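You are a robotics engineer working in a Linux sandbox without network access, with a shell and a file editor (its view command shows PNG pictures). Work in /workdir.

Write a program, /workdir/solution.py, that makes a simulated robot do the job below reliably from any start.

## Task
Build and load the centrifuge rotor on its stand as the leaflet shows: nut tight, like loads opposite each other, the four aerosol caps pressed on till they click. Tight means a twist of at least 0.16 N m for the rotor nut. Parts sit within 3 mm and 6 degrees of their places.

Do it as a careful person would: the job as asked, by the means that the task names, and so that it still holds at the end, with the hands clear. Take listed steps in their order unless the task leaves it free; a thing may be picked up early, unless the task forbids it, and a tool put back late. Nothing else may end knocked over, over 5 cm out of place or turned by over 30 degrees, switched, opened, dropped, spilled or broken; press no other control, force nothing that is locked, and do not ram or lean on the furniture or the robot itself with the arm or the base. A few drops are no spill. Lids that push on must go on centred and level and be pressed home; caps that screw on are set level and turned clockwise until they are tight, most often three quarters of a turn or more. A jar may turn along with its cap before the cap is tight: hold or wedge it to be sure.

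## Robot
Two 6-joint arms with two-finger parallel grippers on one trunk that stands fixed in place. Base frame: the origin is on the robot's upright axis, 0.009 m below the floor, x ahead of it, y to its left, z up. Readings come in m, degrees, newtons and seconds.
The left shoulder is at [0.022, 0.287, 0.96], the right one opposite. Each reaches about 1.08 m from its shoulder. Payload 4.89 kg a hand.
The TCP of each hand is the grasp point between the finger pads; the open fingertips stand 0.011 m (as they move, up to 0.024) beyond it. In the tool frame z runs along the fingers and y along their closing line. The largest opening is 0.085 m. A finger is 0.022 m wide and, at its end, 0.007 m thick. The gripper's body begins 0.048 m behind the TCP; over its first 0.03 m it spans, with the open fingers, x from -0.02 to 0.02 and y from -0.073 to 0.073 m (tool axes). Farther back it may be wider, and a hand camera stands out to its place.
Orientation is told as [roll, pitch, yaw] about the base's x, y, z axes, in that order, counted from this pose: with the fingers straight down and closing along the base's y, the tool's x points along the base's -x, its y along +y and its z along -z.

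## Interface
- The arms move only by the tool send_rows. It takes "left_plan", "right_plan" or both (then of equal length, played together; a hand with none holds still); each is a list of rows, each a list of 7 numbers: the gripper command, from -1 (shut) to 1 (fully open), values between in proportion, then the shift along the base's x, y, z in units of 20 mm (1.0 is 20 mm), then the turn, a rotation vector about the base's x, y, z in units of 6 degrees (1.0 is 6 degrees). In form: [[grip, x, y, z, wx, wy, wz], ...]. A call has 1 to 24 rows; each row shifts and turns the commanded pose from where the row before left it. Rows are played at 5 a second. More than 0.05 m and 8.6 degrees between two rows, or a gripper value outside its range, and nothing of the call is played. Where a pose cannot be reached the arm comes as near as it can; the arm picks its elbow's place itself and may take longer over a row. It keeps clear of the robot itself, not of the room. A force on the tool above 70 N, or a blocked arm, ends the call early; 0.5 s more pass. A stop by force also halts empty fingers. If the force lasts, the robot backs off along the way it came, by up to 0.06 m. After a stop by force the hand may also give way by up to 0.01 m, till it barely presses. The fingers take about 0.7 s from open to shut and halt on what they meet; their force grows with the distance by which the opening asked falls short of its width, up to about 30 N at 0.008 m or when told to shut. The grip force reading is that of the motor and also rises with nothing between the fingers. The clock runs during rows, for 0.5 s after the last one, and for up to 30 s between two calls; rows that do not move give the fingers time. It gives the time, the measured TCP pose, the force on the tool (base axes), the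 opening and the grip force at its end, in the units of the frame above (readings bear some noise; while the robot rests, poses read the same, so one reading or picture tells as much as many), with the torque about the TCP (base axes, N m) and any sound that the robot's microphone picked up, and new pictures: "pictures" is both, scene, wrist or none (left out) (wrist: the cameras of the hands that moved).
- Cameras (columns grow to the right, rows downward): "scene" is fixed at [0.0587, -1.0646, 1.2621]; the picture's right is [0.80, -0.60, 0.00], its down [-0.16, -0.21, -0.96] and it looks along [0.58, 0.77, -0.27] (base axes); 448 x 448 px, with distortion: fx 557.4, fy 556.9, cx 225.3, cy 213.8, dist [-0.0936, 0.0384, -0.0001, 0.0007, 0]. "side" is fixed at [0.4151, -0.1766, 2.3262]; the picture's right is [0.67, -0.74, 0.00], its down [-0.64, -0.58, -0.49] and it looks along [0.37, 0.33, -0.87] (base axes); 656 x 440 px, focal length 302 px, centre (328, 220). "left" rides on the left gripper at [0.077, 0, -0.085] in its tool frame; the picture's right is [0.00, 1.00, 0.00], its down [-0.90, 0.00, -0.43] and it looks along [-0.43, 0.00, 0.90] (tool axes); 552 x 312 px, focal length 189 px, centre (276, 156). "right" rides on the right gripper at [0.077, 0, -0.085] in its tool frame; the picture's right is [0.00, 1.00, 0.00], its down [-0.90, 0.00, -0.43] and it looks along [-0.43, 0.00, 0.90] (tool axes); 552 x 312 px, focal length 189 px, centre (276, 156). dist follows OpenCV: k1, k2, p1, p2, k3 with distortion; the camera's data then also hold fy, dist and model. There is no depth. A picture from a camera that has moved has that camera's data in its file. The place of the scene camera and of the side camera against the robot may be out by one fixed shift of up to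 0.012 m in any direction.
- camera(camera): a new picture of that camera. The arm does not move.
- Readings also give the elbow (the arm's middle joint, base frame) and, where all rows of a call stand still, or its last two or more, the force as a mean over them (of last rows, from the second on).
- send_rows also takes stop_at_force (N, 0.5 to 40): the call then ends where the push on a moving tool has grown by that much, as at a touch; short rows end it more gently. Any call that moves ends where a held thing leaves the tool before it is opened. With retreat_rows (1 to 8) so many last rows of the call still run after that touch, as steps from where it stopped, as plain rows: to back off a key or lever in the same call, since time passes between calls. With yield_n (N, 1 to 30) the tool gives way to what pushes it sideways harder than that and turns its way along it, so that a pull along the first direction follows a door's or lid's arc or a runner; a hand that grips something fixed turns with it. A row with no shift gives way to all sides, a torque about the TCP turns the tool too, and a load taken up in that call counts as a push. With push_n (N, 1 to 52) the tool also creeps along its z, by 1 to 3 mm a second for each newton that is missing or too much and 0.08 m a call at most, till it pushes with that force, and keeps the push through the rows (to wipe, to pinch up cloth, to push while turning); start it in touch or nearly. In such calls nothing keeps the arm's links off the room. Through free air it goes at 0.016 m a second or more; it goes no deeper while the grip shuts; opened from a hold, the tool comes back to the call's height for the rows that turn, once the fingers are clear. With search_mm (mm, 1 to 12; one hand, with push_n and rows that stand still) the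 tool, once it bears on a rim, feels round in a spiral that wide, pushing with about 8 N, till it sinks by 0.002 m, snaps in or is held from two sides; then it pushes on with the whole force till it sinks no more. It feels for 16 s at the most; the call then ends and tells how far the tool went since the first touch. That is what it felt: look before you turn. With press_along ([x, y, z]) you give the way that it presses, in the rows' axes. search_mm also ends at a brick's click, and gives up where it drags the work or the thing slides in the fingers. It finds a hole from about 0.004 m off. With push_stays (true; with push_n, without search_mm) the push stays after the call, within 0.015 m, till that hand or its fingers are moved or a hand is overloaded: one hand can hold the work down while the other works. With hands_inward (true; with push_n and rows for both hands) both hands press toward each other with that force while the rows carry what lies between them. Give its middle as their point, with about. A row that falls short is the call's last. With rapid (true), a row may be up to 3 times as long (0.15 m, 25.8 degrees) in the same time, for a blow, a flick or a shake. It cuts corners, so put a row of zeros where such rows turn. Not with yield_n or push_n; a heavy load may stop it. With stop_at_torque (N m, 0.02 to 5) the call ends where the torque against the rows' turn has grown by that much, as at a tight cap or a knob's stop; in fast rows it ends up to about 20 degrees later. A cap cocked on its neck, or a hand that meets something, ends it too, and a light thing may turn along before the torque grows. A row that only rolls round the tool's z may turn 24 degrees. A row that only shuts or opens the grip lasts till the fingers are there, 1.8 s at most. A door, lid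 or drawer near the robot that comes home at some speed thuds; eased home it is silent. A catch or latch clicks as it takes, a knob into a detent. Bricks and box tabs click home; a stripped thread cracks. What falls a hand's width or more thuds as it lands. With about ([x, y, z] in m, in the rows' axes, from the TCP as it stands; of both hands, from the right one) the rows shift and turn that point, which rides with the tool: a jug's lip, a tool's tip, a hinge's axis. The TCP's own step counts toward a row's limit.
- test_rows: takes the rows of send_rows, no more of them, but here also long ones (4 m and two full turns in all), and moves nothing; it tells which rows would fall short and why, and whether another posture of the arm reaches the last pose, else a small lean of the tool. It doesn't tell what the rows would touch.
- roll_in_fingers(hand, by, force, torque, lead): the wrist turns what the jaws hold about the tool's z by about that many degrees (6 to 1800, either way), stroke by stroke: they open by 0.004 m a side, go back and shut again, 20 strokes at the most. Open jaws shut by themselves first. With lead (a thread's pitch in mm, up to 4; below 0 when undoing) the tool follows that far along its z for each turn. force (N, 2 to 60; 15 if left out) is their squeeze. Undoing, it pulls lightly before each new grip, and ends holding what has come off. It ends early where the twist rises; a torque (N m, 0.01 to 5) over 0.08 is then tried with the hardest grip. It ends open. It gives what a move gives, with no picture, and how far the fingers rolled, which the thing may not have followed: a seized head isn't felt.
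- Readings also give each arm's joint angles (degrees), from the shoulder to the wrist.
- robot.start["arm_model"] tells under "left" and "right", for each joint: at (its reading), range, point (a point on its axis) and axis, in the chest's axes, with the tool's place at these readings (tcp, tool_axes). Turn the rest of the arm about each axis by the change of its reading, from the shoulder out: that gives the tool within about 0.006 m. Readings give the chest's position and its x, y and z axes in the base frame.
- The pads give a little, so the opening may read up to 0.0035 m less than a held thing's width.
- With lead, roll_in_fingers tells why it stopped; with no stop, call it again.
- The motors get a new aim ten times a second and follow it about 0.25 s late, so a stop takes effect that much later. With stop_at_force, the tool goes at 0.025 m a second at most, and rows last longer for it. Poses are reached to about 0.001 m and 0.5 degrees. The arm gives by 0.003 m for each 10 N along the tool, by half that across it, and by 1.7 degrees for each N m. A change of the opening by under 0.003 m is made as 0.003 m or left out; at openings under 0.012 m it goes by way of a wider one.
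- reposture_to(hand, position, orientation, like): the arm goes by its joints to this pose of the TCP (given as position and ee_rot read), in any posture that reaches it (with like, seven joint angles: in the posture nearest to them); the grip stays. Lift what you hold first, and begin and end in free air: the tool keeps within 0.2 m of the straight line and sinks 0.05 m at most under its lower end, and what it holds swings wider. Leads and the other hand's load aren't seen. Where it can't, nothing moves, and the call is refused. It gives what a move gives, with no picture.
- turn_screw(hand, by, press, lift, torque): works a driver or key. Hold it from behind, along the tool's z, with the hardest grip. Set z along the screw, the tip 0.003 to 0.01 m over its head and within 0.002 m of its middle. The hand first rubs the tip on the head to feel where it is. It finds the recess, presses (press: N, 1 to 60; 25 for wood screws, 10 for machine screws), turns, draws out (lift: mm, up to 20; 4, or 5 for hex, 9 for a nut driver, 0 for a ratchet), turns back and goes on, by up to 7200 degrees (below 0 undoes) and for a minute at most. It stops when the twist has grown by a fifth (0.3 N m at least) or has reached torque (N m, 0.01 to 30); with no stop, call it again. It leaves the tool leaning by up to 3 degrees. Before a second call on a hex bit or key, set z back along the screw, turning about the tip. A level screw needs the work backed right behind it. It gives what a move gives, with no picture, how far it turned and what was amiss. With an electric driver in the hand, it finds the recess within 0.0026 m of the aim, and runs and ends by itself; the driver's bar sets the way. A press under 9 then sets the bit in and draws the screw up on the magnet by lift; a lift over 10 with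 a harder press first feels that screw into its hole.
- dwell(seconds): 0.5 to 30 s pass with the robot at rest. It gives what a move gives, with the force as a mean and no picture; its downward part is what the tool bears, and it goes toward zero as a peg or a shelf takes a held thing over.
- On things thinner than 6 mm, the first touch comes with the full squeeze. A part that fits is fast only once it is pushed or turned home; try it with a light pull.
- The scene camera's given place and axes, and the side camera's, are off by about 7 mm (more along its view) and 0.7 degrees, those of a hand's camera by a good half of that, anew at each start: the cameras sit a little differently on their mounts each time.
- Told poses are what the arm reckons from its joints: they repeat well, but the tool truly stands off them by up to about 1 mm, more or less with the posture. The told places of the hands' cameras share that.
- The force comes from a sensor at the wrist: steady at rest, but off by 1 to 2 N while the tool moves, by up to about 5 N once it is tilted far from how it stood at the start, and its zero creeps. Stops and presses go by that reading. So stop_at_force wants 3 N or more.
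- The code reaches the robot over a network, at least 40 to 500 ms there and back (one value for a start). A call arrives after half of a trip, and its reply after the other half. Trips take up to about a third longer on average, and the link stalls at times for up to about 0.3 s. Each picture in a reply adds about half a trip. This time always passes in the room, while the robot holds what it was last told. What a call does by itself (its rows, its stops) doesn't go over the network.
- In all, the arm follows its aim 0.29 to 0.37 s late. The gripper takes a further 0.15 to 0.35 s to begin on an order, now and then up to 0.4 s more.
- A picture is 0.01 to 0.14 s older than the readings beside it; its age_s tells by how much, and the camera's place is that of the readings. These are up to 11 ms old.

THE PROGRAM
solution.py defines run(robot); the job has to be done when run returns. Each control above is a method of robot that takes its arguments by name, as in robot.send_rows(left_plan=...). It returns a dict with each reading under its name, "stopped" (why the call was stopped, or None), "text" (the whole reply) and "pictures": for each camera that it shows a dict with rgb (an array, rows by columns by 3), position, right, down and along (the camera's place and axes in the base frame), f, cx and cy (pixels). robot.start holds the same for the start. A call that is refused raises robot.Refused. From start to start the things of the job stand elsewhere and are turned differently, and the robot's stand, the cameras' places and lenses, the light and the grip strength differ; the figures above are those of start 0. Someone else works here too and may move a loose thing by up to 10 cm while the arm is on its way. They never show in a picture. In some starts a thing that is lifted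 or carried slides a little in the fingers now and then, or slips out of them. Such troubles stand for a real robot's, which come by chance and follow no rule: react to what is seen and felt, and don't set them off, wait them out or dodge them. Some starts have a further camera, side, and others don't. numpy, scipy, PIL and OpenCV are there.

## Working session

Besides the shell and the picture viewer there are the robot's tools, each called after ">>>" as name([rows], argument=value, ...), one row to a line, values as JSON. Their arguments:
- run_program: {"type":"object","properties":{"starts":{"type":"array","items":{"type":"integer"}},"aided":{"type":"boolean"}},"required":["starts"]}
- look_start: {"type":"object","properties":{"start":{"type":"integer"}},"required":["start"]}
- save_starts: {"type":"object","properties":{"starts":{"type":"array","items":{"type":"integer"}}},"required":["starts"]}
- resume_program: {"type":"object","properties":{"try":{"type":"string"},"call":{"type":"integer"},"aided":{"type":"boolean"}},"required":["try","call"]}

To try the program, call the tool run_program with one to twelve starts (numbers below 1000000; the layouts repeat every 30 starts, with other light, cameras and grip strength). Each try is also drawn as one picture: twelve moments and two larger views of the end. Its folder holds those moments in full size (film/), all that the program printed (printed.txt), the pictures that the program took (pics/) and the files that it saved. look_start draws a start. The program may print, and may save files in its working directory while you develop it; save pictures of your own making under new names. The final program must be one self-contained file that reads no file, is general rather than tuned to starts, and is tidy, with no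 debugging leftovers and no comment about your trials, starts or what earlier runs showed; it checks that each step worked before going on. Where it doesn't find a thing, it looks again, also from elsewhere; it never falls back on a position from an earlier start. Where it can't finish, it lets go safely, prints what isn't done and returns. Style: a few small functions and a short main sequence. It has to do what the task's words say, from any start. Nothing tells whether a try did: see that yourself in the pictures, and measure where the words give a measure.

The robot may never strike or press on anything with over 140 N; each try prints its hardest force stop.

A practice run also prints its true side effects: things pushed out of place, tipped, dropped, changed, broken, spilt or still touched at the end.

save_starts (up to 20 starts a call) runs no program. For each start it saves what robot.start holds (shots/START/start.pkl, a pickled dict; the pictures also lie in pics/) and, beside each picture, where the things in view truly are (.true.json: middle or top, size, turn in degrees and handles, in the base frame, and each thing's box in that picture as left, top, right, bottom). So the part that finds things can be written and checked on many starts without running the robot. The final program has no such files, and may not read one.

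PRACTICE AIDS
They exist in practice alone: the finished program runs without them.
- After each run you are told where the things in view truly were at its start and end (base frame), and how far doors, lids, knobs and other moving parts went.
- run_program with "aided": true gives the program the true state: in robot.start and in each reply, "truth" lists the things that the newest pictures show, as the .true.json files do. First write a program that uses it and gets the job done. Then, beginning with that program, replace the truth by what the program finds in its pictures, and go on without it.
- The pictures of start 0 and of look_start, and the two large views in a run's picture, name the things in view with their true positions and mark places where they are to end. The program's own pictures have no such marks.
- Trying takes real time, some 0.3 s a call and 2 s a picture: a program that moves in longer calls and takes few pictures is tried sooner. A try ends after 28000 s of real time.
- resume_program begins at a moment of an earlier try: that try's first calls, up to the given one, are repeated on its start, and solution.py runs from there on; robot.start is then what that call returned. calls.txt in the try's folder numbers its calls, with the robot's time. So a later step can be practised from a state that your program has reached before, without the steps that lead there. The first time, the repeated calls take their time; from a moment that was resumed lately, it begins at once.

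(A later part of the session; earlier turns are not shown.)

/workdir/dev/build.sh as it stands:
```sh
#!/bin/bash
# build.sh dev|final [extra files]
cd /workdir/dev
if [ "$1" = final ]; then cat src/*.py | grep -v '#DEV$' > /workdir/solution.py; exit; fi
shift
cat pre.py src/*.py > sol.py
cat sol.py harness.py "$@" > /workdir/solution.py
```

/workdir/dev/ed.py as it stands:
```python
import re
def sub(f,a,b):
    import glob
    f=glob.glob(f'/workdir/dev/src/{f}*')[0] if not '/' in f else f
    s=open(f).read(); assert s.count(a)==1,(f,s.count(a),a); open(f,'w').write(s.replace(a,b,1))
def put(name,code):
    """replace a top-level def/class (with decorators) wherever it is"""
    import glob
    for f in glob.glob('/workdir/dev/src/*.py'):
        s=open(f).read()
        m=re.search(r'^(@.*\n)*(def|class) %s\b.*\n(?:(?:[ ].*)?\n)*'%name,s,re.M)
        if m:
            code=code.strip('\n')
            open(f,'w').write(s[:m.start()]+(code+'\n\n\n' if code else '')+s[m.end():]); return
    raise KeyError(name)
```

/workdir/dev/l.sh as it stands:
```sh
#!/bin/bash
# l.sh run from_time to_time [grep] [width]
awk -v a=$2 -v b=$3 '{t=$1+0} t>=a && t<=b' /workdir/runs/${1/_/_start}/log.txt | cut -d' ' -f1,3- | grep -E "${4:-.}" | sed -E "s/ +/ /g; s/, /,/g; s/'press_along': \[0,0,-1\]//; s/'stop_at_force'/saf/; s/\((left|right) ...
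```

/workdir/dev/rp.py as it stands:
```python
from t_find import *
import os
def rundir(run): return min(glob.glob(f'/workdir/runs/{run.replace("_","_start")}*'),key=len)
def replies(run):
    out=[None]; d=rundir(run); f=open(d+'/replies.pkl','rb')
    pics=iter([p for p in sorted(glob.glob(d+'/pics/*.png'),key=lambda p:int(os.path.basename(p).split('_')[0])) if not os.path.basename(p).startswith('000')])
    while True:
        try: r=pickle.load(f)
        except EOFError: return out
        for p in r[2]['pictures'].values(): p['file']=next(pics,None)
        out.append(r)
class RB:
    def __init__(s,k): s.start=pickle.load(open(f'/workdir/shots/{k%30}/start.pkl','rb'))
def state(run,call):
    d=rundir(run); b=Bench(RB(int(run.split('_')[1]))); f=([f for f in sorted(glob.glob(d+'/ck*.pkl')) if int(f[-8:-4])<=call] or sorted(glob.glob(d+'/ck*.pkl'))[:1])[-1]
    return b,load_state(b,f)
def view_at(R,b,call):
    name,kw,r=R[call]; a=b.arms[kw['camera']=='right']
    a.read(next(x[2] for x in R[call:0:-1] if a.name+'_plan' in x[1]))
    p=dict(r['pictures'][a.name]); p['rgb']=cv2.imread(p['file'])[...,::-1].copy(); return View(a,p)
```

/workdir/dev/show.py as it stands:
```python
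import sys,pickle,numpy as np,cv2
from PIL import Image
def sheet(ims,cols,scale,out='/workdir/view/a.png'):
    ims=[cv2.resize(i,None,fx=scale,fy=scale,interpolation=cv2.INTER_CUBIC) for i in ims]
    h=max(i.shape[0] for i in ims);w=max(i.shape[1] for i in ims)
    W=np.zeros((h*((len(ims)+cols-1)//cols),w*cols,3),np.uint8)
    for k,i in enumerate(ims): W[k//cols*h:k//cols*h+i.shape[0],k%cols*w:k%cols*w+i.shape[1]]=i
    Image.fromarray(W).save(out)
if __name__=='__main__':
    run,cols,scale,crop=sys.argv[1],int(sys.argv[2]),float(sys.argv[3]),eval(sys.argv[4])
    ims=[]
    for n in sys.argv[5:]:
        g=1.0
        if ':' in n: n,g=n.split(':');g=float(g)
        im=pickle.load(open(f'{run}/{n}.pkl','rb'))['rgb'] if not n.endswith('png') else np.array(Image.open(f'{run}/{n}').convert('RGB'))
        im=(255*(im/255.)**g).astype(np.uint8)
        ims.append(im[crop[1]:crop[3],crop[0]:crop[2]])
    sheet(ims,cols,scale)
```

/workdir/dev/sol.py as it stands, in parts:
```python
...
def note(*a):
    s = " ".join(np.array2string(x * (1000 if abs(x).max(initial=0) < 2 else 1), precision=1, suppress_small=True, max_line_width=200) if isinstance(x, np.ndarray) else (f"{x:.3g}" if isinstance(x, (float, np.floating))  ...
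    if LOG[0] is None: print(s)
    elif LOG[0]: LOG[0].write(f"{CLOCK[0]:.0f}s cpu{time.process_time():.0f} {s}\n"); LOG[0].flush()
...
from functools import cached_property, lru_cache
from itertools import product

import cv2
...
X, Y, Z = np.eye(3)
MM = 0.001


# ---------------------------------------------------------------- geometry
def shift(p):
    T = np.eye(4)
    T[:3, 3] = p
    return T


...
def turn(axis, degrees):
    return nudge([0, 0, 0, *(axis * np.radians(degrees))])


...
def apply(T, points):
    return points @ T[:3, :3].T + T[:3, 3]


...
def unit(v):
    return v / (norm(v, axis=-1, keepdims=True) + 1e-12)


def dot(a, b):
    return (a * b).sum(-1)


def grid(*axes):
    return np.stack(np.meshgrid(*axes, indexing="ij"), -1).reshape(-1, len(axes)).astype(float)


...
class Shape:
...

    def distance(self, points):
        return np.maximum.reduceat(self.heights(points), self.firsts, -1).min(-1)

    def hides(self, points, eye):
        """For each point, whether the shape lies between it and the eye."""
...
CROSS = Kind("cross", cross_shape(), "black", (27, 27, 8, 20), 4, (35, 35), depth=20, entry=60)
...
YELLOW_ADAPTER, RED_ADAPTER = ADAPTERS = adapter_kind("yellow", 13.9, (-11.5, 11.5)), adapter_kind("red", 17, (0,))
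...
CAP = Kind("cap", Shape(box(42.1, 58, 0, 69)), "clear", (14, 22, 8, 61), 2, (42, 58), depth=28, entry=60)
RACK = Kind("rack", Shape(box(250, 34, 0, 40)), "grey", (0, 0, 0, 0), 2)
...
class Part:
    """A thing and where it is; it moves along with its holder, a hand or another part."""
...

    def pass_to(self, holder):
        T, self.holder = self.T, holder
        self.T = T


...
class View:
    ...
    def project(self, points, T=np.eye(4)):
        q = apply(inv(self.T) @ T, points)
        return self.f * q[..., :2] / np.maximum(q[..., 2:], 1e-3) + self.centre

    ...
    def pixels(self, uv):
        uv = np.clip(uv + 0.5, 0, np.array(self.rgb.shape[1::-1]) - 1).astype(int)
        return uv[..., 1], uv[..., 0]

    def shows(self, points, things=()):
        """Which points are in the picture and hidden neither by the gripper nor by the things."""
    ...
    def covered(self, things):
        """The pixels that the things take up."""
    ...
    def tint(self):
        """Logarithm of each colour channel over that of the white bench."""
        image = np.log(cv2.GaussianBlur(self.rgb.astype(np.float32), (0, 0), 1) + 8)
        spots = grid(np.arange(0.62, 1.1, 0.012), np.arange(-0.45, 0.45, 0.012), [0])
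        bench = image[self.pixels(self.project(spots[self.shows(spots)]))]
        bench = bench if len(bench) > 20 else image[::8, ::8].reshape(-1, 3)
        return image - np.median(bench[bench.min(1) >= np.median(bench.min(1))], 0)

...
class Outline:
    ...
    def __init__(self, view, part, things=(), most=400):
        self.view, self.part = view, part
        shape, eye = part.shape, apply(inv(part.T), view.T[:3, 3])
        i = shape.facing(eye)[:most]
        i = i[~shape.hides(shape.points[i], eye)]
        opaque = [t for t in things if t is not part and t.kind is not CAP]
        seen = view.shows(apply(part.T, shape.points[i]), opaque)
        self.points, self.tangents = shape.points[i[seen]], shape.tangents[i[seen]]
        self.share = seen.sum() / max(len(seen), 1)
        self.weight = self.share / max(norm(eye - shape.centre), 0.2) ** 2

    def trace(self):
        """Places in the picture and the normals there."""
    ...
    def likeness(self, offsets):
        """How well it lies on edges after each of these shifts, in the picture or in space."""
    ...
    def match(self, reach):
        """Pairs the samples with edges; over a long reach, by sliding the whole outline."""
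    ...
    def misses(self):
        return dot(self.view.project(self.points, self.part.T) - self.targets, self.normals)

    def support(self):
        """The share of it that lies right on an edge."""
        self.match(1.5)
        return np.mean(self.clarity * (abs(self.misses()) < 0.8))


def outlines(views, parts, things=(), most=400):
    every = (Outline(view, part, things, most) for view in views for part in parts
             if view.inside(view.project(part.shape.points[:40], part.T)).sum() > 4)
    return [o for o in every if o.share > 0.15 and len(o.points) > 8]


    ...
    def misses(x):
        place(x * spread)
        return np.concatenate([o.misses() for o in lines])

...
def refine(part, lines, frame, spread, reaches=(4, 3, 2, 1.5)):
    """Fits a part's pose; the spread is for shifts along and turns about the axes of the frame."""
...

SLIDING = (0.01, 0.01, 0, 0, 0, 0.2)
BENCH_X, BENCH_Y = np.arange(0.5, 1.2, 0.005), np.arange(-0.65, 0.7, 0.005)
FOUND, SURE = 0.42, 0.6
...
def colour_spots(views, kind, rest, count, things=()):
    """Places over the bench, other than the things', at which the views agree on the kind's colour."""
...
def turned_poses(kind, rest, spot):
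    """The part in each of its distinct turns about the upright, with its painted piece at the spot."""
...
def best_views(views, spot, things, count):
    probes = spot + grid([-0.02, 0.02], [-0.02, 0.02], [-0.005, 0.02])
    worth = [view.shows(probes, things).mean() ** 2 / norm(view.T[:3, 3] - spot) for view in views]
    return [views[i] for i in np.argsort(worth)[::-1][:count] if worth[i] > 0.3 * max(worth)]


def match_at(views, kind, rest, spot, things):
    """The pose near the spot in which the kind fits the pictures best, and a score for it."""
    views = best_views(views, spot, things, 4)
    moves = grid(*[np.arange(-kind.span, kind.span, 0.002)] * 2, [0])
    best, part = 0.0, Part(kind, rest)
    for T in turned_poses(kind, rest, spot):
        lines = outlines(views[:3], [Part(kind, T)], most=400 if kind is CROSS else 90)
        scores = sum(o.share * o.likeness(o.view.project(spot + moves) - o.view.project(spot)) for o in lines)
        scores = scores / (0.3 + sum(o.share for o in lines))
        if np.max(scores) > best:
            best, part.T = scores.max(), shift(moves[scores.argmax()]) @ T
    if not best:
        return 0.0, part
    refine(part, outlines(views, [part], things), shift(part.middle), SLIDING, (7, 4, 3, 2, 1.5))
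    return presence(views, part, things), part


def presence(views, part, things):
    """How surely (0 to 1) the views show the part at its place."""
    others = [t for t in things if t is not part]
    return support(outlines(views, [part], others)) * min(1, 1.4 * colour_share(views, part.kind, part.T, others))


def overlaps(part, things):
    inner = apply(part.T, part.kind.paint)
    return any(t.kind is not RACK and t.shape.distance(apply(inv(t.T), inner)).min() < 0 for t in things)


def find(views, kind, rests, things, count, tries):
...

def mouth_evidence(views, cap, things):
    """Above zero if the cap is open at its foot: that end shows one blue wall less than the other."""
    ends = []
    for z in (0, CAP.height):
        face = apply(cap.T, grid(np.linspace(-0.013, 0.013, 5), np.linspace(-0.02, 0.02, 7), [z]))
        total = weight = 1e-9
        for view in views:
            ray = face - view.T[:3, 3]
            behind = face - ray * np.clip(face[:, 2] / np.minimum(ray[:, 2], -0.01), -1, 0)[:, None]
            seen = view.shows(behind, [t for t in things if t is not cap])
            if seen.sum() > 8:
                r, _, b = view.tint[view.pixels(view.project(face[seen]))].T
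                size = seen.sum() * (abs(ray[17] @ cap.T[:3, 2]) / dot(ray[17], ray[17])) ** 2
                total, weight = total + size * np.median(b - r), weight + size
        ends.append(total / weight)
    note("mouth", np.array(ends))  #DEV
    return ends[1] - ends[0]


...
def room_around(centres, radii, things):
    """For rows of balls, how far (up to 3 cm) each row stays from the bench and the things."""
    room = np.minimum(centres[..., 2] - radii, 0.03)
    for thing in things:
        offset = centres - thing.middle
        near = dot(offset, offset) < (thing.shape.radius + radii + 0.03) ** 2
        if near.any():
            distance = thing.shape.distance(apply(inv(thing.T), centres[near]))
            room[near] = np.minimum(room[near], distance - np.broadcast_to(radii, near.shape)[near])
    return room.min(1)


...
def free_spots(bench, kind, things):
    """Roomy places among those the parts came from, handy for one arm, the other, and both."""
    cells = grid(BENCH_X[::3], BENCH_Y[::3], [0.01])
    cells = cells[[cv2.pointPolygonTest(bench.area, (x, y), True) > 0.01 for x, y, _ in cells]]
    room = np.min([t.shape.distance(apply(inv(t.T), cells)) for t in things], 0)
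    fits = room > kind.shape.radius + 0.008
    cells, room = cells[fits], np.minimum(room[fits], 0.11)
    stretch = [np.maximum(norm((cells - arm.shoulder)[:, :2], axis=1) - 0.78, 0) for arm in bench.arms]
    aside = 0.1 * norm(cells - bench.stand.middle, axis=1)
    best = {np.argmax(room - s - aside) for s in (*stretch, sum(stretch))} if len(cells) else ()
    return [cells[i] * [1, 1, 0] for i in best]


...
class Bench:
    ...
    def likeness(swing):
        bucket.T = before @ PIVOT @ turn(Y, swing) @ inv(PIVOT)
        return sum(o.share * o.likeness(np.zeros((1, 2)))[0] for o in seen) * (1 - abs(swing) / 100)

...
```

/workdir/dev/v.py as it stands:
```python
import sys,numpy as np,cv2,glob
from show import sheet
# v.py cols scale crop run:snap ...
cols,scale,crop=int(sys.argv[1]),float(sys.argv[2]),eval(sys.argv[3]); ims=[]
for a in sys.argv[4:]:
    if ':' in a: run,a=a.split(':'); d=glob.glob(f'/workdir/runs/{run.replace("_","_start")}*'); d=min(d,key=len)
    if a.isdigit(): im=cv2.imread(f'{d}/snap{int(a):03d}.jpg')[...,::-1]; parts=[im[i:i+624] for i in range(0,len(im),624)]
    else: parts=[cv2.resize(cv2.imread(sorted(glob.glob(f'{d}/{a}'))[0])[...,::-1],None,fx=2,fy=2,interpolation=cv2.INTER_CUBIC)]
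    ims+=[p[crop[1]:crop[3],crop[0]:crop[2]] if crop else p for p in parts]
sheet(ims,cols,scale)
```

View /workdir/view/a.png

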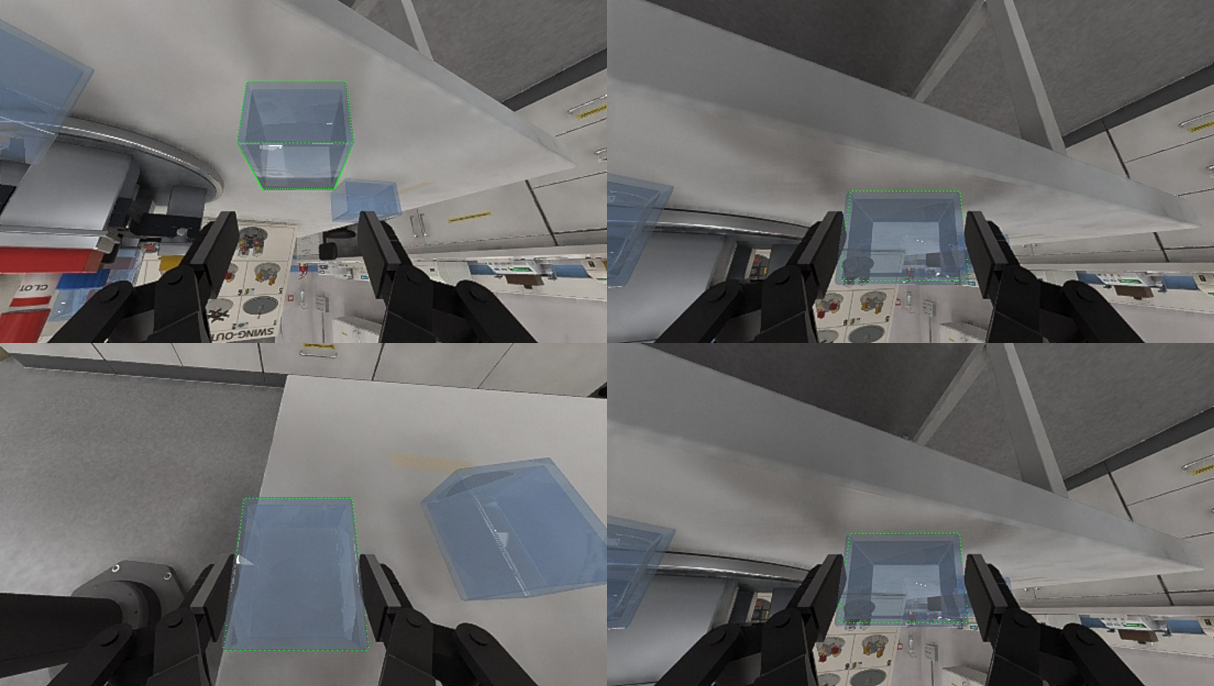

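```bash
cd /workdir/dev; ./l.sh 011_32 835 876 . 220 | grep -v 'pick\|close' | head -16; python v.py 2 0.8 "(200,0,900,624)" 011_32:103 104 106 108; grep -h SLID ../runs/011*/log.txt | cut -d' ' -f1,3- | sed -E 's/ +/ /g'
```

```text
836s #386 l1 {saf: 4} [772.3 415.2 803.1] [-0.1,-29.8,96.8] F [-0.1,0.2,1.0] o 0.0692 0 
839s #388 l1 [772.4 415.2 803.3] [0.0,-29.8,96.8] F [0.1,-0.1,1.2] o 0.0588 37 
843s #389 l16 [941.2 93. 964.5] [0.0,-30.4,5.4] F [0.2,0.2,-0.3] o 0.0588 37 
845s #391 l2 [945.2 38.1 963.9] [0.0,-30.4,5.5] F [0.4,-0.1,-0.5] o 0.0588 36.3 
845s hold 0.544 [-0.3 0.5 -0.3] [0.1,0.1,-0.1] 0.417 [-11.2 -0.1 17.3] [-0.1,23.9,0.1] 
845s [104] held
845s [105] swing [-0.2 0.6 -0. ] [-0.0,-1.4,-0.1] now -1.85 0.698
851s #393 l16 {saf: 4} [943.9 37.7 888.3] [0.2,-31.8,5.4] F [0.4,-0.3,1.7] o 0.0588 37 STOP row 16 : touch
851s lowered [ 0.3 -0.3 4.7] [0.1,-0.1,0.2]
869s #394 l3 {push 5.5,,'search_mm': 4} [946. 38.6 888.1] [-0.4,-31.3,5.1] F [1.2,0.0,5.3] o 0.0588 37.2 the left tool went since the first touch: [0.0025,0.0009,-0.0003]
869s eased [ 1.9 -0.1 4.4] [-0.4,0.4,-0.4]
870s #395 l4 [938.5 93.5 960.6] [-0.4,-31.4,5.0] F [0.2,-0.2,-0.5] o 0.0588 36.9 
872s #397 l2 [943.8 37.4 963.6] [0.4,-31.6,5.5] F [0.4,-0.4,-0.2] o 0.0588 36.8 
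872s hold 0.289 [ 0.2 -0.5 -0.1] [0.0,0.5,0.0] 0.428 [-7.1 0.6 14.6] [0.0,24.0,0.0] SLID
872s [106] held
872s [107] swing [ 0.6 -0.3 0. ] [-0.0,-0.6,-0.2] now -2.42 0.683
254s hold 0.428 [-0.1 -0.2 -0.3] [-0.1, 0.6, -0.0] 0.593 [ 0.4 -0.2 -1.7] [0.2, 0.0, 0.0] SLID
872s hold 0.289 [ 0.2 -0.5 -0.1] [0.0, 0.5, 0.0] 0.428 [-7.1 0.6 14.6] [0.0, 24.0, 0.0] SLID
432s hold 0.619 [-0.1 0.5 0.1] [0.3, 1.4, -0.4] 0.744 [-1.9 0.6 2.4] [0.3, 1.3, -0.3] SLID
941s hold 0.283 [ 0.8 -0.2 -0. ] [0.0, 0.5, 0.1] 0.845 [ 2.4 -0.1 5.6] [0.2, -0.8, -0.3] SLID
1066s hold 0.282 [ 0.1 -0.3 -0. ] [-0.0, -0.9, 0.0] 0.832 [ 1.1 -0.3 5.3] [0.0, -2.7, -0.1] SLID
543s hold 0.384 [-0.6 0.2 -0.1] [-0.0, -0.8, -0.1] 0.658 [-5.5 0.6 3.5] [-0.2, 0.3, -0.4] SLID
713s hold 0.378 [-0.5 0.5 0.1] [0.0, 0.2, -0.0] 0.521 [11. 0.1 3.9] [0.0, -8.6, -0.0] SLID
1115s hold 0.706 [1.4 0.2 0.2] [0.1, -0.4, -0.1] 0.834 [1.2 0.3 0.9] [0.2, -0.1, -0.2] SLID
```

View /workdir/view/a.png

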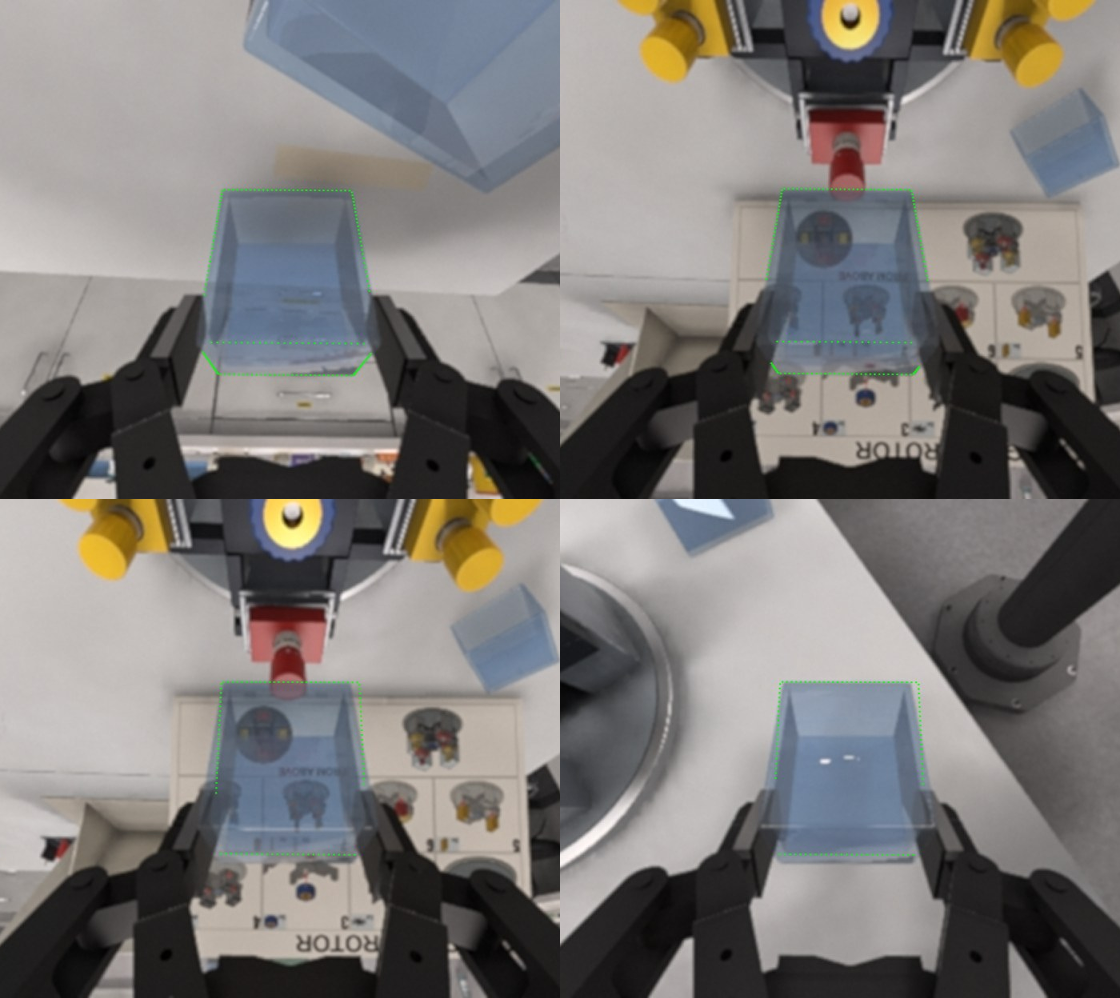

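```bash
cd /workdir/dev; ls ../runs/011_start32 | grep -v 'snap\|ck0'; ./l.sh 011_32 0 876 'plan|lowered|eased|seated' 120 | sed -n '/plan red adapter/,$p' | cut -d' ' -f2- | sed -E 's/\] \[.*\] True/]/' | tr '\n' ';'; echo; for s in 30 31 34 36 39; do ./l.sh 011_$s 0 2876 'plan|lowered|eased' 120 | grep -A2 'plan cap.*True' | grep -v plan | cut -d' ' -f2- | sed -E 's/\] \[.*/]/' | tr '\n' ';'; echo; done; python v.py 2 2.4 "(430,60,690,300)" 011_32:105 107
```

```text
calls.txt
film
film.png
log.txt
pics
printed.txt
replies.pkl
solution.py
plan red adapter 4.1 left (45,20,0) [831.6 191.8 0. ];lowered [ 0.6 -0.2 -1. ] [-0.1,-0.1,0.2];[59] seated red adapter 0.859;plan red adapter 3.56 left (29,0,0) [842.8 424.1 0. ];lowered [-0.1 0.2 -0.7] [0.3,-0.1,-0.0];[65] seated red adapter 0.829;plan red tube 3.89 left (19,20,0) [ 735.8 -230.1 4. ];lowered [-0.1 -0.2 0.2] [0.0,0.1,-0.3];[71] seated red tube 0.731;plan yellow tube 3.6 right (16,10,0) [ 734.9 -191.9 4. ];lowered [ 0.2 -0.1 0.2] [-0.1,0.1,-0.2];[77] seated yellow tube 0.737;plan yellow tube 3.41 right (16,10,0) [ 733.8 -154. 4. ];lowered [-0.1 -0.5 -0. ] [0.0,-0.0,-0.1];[83] seated yellow tube 0.643;plan yellow tube 3.8 left (16,20,0) [ 737.1 -268.1 4. ];lowered [ 0.4 -0.8 -0.1] [-0.2,-0.1,-0.1];[89] seated yellow tube 0.857;plan yellow tube 3.96 right (16,20,0) [ 738.3 -306.3 4. ];lowered [-0. 0.3 0. ] [-0.1,-0.1,-0.3];[95] seated yellow tube 0.787;plan red tube 3.28 right (19,0,0) [ 739.5 -344.5 4. ];lowered [ 0.2 0.3 -0.1] [0.0,-0.0,-0.2];[101] seated red tube 0.558;plan cap 4.23 left (58,30,0) [771.4 418.3 0. ];lowered [ 0.3 -0.3 4.7] [0.1,-0.1,0.2];eased [ 1.9 -0.1 4.4] [-0.4,0.4,-0.4];lowered [ 0. 0.7 65.2] [0.1,-0.0,-0.1];
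lowered [ 0.6 -0.1 4.2];eased [ 1.3 -2.8 -0.2];lowered [-0. -0.1 52.6];--;
lowered [ 0.3 -0.2 0.4];lowered [-0.1 -0.8 5.9];eased [-0.6 -2.3 0.9];--;lowered [0.4 0.1 0.3];lowered [0.9 0.2 5.3];eased [ 2.4 -0.6 0.2];
lowered [-0. 0.2 4.8];eased [-0.4 -3. 0. ];lowered [ 0.3 -0.7 4.3];eased [ 1.1 -1.2 -0.4];lowered [ 0.2 0.6 -0.2];--;lowered [-0.4 0.1 5.1];eased [-1.8 -0.2 0.2];
lowered [0.5 0.3 5.4];eased [2.6 1.1 0.9];--;lowered [-0.3 -1. 5.1];eased [ 0.5 -0.5 -0.5];lowered [0.4 1. 5. ];eased [2.5 1.4 0. ];--;lowered [ 0.2 -0.2 58.8];
lowered [ 0.9 -0. 0.3];lowered [ 0.3 -0.5 60.6];--;lowered [0.2 0.1 2.1];--;lowered [-0.1 -0.1 52.8];--;lowered [-0.6 0.2 52.5];--;lowered [ 0.4 -0.3 0.2];--;lowered [0.1 0. 0.1];--;lowered [0. 0.2 4.6];eased [-0.2 -0.4 -0.1];
```

View /workdir/view/a.png

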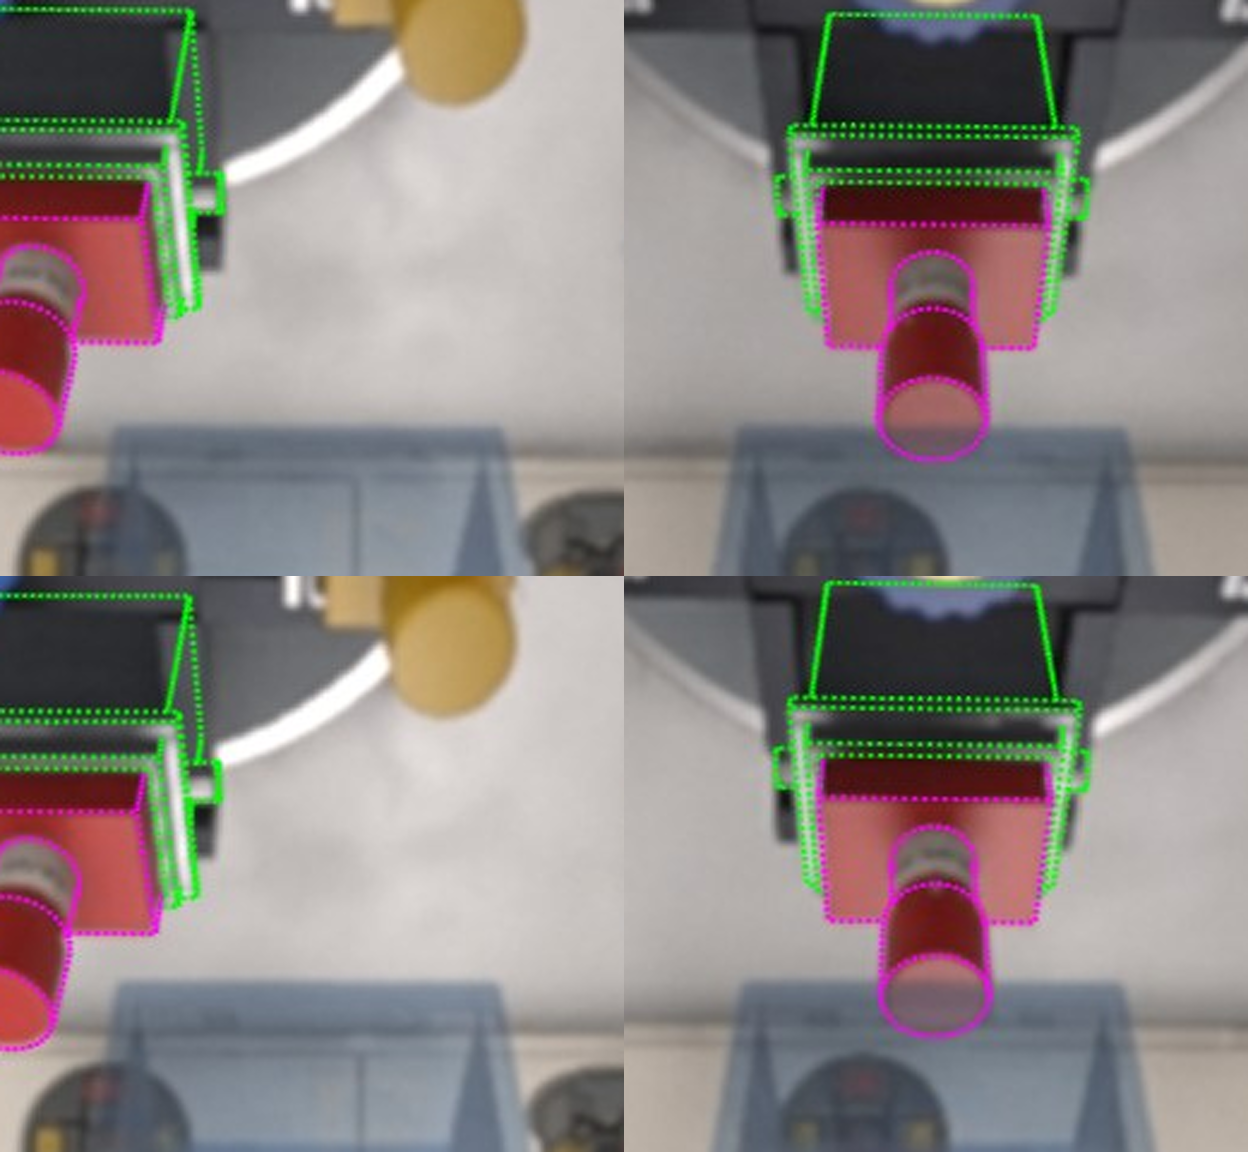

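```bash
cd /workdir/dev; cp -r src src_v2; cat > e1.py <<'E'
from ed import *
sub('3_','''        self.weight = self.share / max(norm(eye - shape.centre), 0.2) ** 2
''','''        self.weight = self.share / max(norm(eye - shape.centre), 0.2) ** 2
        self.slack = max(1, 0.13 / norm(eye - self.points, axis=1).min(initial=1))
''')
sub('3_','''        self.match(1.5)
        return np.mean(self.clarity * (abs(self.misses()) < 0.8))''','''        self.match(1.5 * self.slack)
        return np.mean(self.clarity * (abs(self.misses()) < 0.8 * self.slack))''')
sub('4_','SLIDING = (0.01, 0.01, 0, 0, 0, 0.2)\n','SLIDING, TUMBLING = (0.01, 0.01, 0, 0, 0, 0.2), (0.01, 0.01, 0.01, 0.2, 0.2, 0.2)\n')
put('match_at','''
def match_at(views, kind, poses, things, anyhow=False):
    """The part as it fits the pictures best near one of the poses, flat on the bench or anyhow, and a score for it."""
    spot = apply(poses[0], kind.paint).mean(0)
    views = best_views(views, spot, things, 4)
    moves = grid(*[np.arange(-kind.span, kind.span, 0.002)] * 2, [0])
    best, part = 0.0, Part(kind, poses[0])
    for T in poses:
        lines = outlines(views[:3], [Part(kind, T)], most=400 if kind is CROSS else 90)
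        scores = sum(o.share * o.likeness(o.view.project(spot + moves) - o.view.project(spot)) for o in lines)
        scores = scores / (0.3 + sum(o.share for o in lines))
        if np.max(scores) > best:
            best, part.T = scores.max(), shift(moves[scores.argmax()]) @ T
    refine(part, outlines(views, [part], things), shift(part.middle), SLIDING, (7, 4, 3, 2, 1.5))
    fits = [(presence(views, part, things), part)]
    if anyhow and len(views) > 1 and 0.1 < fits[0][0] < SURE:
        propped = copy(part)
        for reaches in ((12, 7, 5, 5), (5, 4, 3), (3, 2, 1.5)):
            refine(propped, outlines(views, [propped], things), shift(propped.middle), TUMBLING, reaches)
        if apply(propped.T, kind.shape.points)[:, 2].min() > -0.002:
            fits.append((presence(views, propped, things) - 0.12, propped))
    return max(fits, key=FIRST)
''')
sub('1_','from itertools import product\n','from itertools import product, zip_longest\nfrom operator import itemgetter\n')
sub('1_','MM = 0.001\n','MM = 0.001\nFIRST = itemgetter(0)\n')
put('overlaps','''
def overlaps(part, things):
    inner = apply(part.T, part.kind.paint)
    return any(t.kind is not RACK and np.mean(t.shape.distance(apply(inv(t.T), inner)) < 0) > 0.2 for t in things)
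''')
put('find','''
def find(views, kind, things, count, tries, anyhow):
    """Up to so many parts of this kind that the views show besides the known things."""
    def accept(least):
        for score, part in sorted(matches, key=FIRST, reverse=True):
            if score > least and len(found) < count and not overlaps(part, things + found):
                found.append(part)

    found, matches = [], []
    rests = kind.rests[:2 + anyhow if kind is CAP else 1 + 3 * anyhow]
    for spots in zip_longest(*(colour_spots(views, kind, rest, tries, things) for rest in rests)):
        for rest, spot in zip(rests, spots):
            if len(found) < count and spot is not None and all(part.distance(spot) > 0.005 for part in found):
                matches.append(match_at(views, kind, turned_poses(kind, rest, spot), things + found, anyhow))
                if anyhow and matches[-1][0] > 0.3: note("match", kind.name, round(matches[-1][0], 2), matches[-1][1].middle, matches[-1][1].T[2, :3])  #DEV
        accept(SURE)
    accept(FOUND)
    return found
''')
sub('2_','''    def pass_to(self, holder):''','''    def distance(self, points):
        return self.shape.distance(apply(inv(self.T), points))

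    def pass_to(self, holder):''')
sub('4_','np.mean(t.shape.distance(apply(inv(t.T), inner)) < 0)','np.mean(t.distance(inner) < 0)')
sub('6_','''            distance = thing.shape.distance(apply(inv(thing.T), centres[near]))
            room[near] = np.minimum(room[near], distance - np.broadcast_to(radii, near.shape)[near])''','''            distance = thing.distance(centres[near]) - np.broadcast_to(radii, near.shape)[near]
            room[near] = np.minimum(room[near], distance)''')
sub('6_','[t.shape.distance(apply(inv(t.T), cells)) for t in things]','[t.distance(cells) for t in things]')
put('mouth_evidence','''
def mouth_evidence(view, part, things):
    """From -1 to 1: how clearly the view shows a cap or an adapter open at the end where it should be.

    A cap's open end shows one blue wall less than its closed one. An adapter's shows dark bores.
    """
    sight = view.T[:3, 3] - part.middle
    slant, others = unit(sight) @ part.T[:3, 2], [t for t in things if t is not part]
    face = grid(np.linspace(-0.011, 0.011, 7), np.linspace(-0.018, 0.018, 11), [0])
    near, far = (apply(part.T, face + part.kind.height * Z * top) for top in (slant > 0, slant < 0))
    if part.kind is CAP:
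        blueness, free = view.tint[..., 2] - view.tint[..., 0], ~view.covered(others)
        ends = [view.pixels(view.project(end[view.shows(end)])) for end in (near, far)]
        near, far = (np.log(np.maximum(blueness[end][free[end]], 0.03)) for end in ends)
        if not 0.42 < abs(slant) < 0.88 or min(len(near), len(far)) < 30:
            return 0
        top_near = (np.median(near) - np.median(far) + 0.33) / 0.6
    else:
        if abs(slant) < 0.42 or view.shows(near, others).mean() < 0.9:
            return 0
        top_near = np.ptp(np.percentile(view.tint[view.pixels(view.project(near))][:, 0], [10, 80])) / 0.2 - 1
    return np.clip(top_near, -1, 1) * np.sign(slant) * min(1, 0.15 / dot(sight, sight))
''')
put('flip','''
def flip(part):
    part.T = part.T @ shift(part.kind.height * Z) @ turn(Y, 180)
''')
E
python e1.py; ./build.sh dev; cat > m4.py <<'E'
from rp import *
for run in ['011_30','011_31','011_32','011_33','011_34','011_36','011_38','011_39']:
    R=replies(run); b,seats=state(run,0)
    first=int(sorted(glob.glob(rundir(run)+'/ck*.pkl'))[0][-8:-4])
    views=[view_at(R,b,c) for c in range(1,first+1) if R[c][0]=='camera']
    print(run,' | '.join(' '.join('%.1f'%e for e in [mouth_evidence(v,p,b.things) for v in views] if e) for p in b.things if p.kind is CAP))
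    print('   adapters',[(round(sum(es),1),round(min(es),1)) for es in [[float(mouth_evidence(v,p,b.things)) for v in views] for p in b.things if p.kind in ADAPTERS]])
run='011_38';R=replies(run); b,seats=state(run,216)
views=[view_at(R,b,c) for c in (216,218,220,224,227)]
th=[t for t in b.things if not (t.kind is YELLOW_ADAPTER and not t.holder)]
p=find(views[:3],YELLOW_ADAPTER,th,1,8,True)[0]
print(p.middle,[(round(float(mouth_evidence(v,p,th)),2),round(unit(v.T[:3,3]-p.middle)@p.T[:3,2],2)) for v in views])
E
python m4.py
```

```text
011_30 0.5 0.5 0.7 0.8 0.8 | 0.7 0.5 0.3 | 0.8 | 0.9
   adapters [(7.7, 0.0), (4.7, 0.0), (7.7, 0.0), (5.2, 0.0)]
011_31 0.9 1.0 1.0 1.0 |  |  | 
   adapters [(6.4, 0.0), (5.0, 0.0), (4.2, 0.0), (6.8, 0.0)]
011_32  | 1.0 1.0 0.5 |  | 0.8 0.6 0.4
   adapters [(3.6, 0.0), (4.3, 0.0), (7.7, 0.0), (2.8, 0.0)]
011_33 0.9 1.0 0.4 0.6 0.8 0.8 0.7 | 0.7 0.6 0.9 1.0 0.7 0.4 0.3 0.8 0.9 0.6 1.0 | 1.0 0.5 | 0.6
   adapters [(7.7, -0.1), (6.3, 0.0), (7.2, 0.0), (3.9, 0.0)]
011_34 1.0 1.0 0.8 0.4 0.4 0.2 0.8 0.7 0.4 1.0 | 1.0 1.0 0.1 0.6 | 0.9 1.0 0.8 0.9 | 1.0 1.0
   adapters [(5.9, 0.0), (3.5, 0.0), (6.9, 0.0), (7.1, 0.0)]
011_36  |  | 1.0 | 1.0 0.2
   adapters [(6.5, 0.0), (2.9, 0.0), (4.4, 0.0), (7.1, 0.0)]
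011_38 1.0 0.6 0.7 | 0.5 | 1.0 0.8 0.7 | 0.7
   adapters [(7.6, 0.0), (5.3, 0.0), (6.4, 0.0), (5.5, 0.0)]
011_39 0.9 0.6 0.6 |  | 0.6 | 
   adapters [(5.8, 0.0), (1.8, 0.0), (6.0, 0.0), (1.4, 0.0)]
match yellow adapter 0.34 [940.9  67.1  41.5] [   0.    0. 1000.]
match yellow adapter 0.75 [967.9  66.7  14.4] [-1000.     0.     0.]
match yellow adapter 0.39 [960.1  59.   22.4] [   0. 1000.    0.]
match yellow adapter 0.34 [942.1  67.5  41.5] [   -0.     0. -1000.]
[0.96794594 0.06669113 0.01435   ] [(0.28, np.float64(-0.52)), (0.0, np.float64(-0.39)), (0.16, np.float64(-0.57)), (-0.78, np.float64(-0.6)), (0.42, np.float64(-0.83))]
```

```bash
cd /workdir/dev; python - <<'E'
from ed import *
sub('4_','''        top_near = np.ptp(np.percentile(view.tint[view.pixels(view.project(near))][:, 0], [10, 80])) / 0.2 - 1
''','''        light = view.tint[..., 0][view.pixels(view.project(near))].reshape(7, 11)
        top_near = ((light[0] + light[6]) / 2 - light[3]).max() / 0.15 - 1
        note("bore", top_near, slant)  #DEV
''')
E
./build.sh dev; cat > m5.py <<'E'
from rp import *
run='011_38';R=replies(run)
for k,cs,fc in ((YELLOW_ADAPTER,(216,218,220,224,227),3),(RED_ADAPTER,[c for c in range(270,330) if R[c][0]=='camera'][:14],12)):
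    b,seats=state(run,cs[0])
    views=[view_at(R,b,c) for c in cs]
    th=[t for t in b.things if not (t.kind is k and not t.holder)]
    p=find(views[:fc],k,th,1,8,True)[0]
    print(p.middle,[round(float(mouth_evidence(v,p,th)),2) for v in views])
E
python m5.py | cut -c1-150;
```

```text
match yellow adapter 0.34 [940.9  67.1  41.5] [   0.    0. 1000.]
match yellow adapter 0.75 [967.9  66.7  14.4] [-1000.     0.     0.]
match yellow adapter 0.39 [960.1  59.   22.4] [   0. 1000.    0.]
match yellow adapter 0.34 [942.1  67.5  41.5] [   -0.     0. -1000.]
bore -0.964 -0.521
bore -0.817 -0.574
bore -1.82 -0.597
bore -1.32 -0.83
[0.96794594 0.06669113 0.01435   ] [0.96, 0.0, 0.82, 1.0, 1.0]
match red adapter 0.72 [809.8 199.3  14.4] [-1000.     0.     0.]
bore 0.314 -0.44
[0.80981506 0.1992761  0.01435   ] [0.0, 0.0, -0.31, 0.0, 0.0, 0.0, 0.0, 0.0, 0.0, 0.0, 0.0, 0.0, 0.0, 0.0]
```

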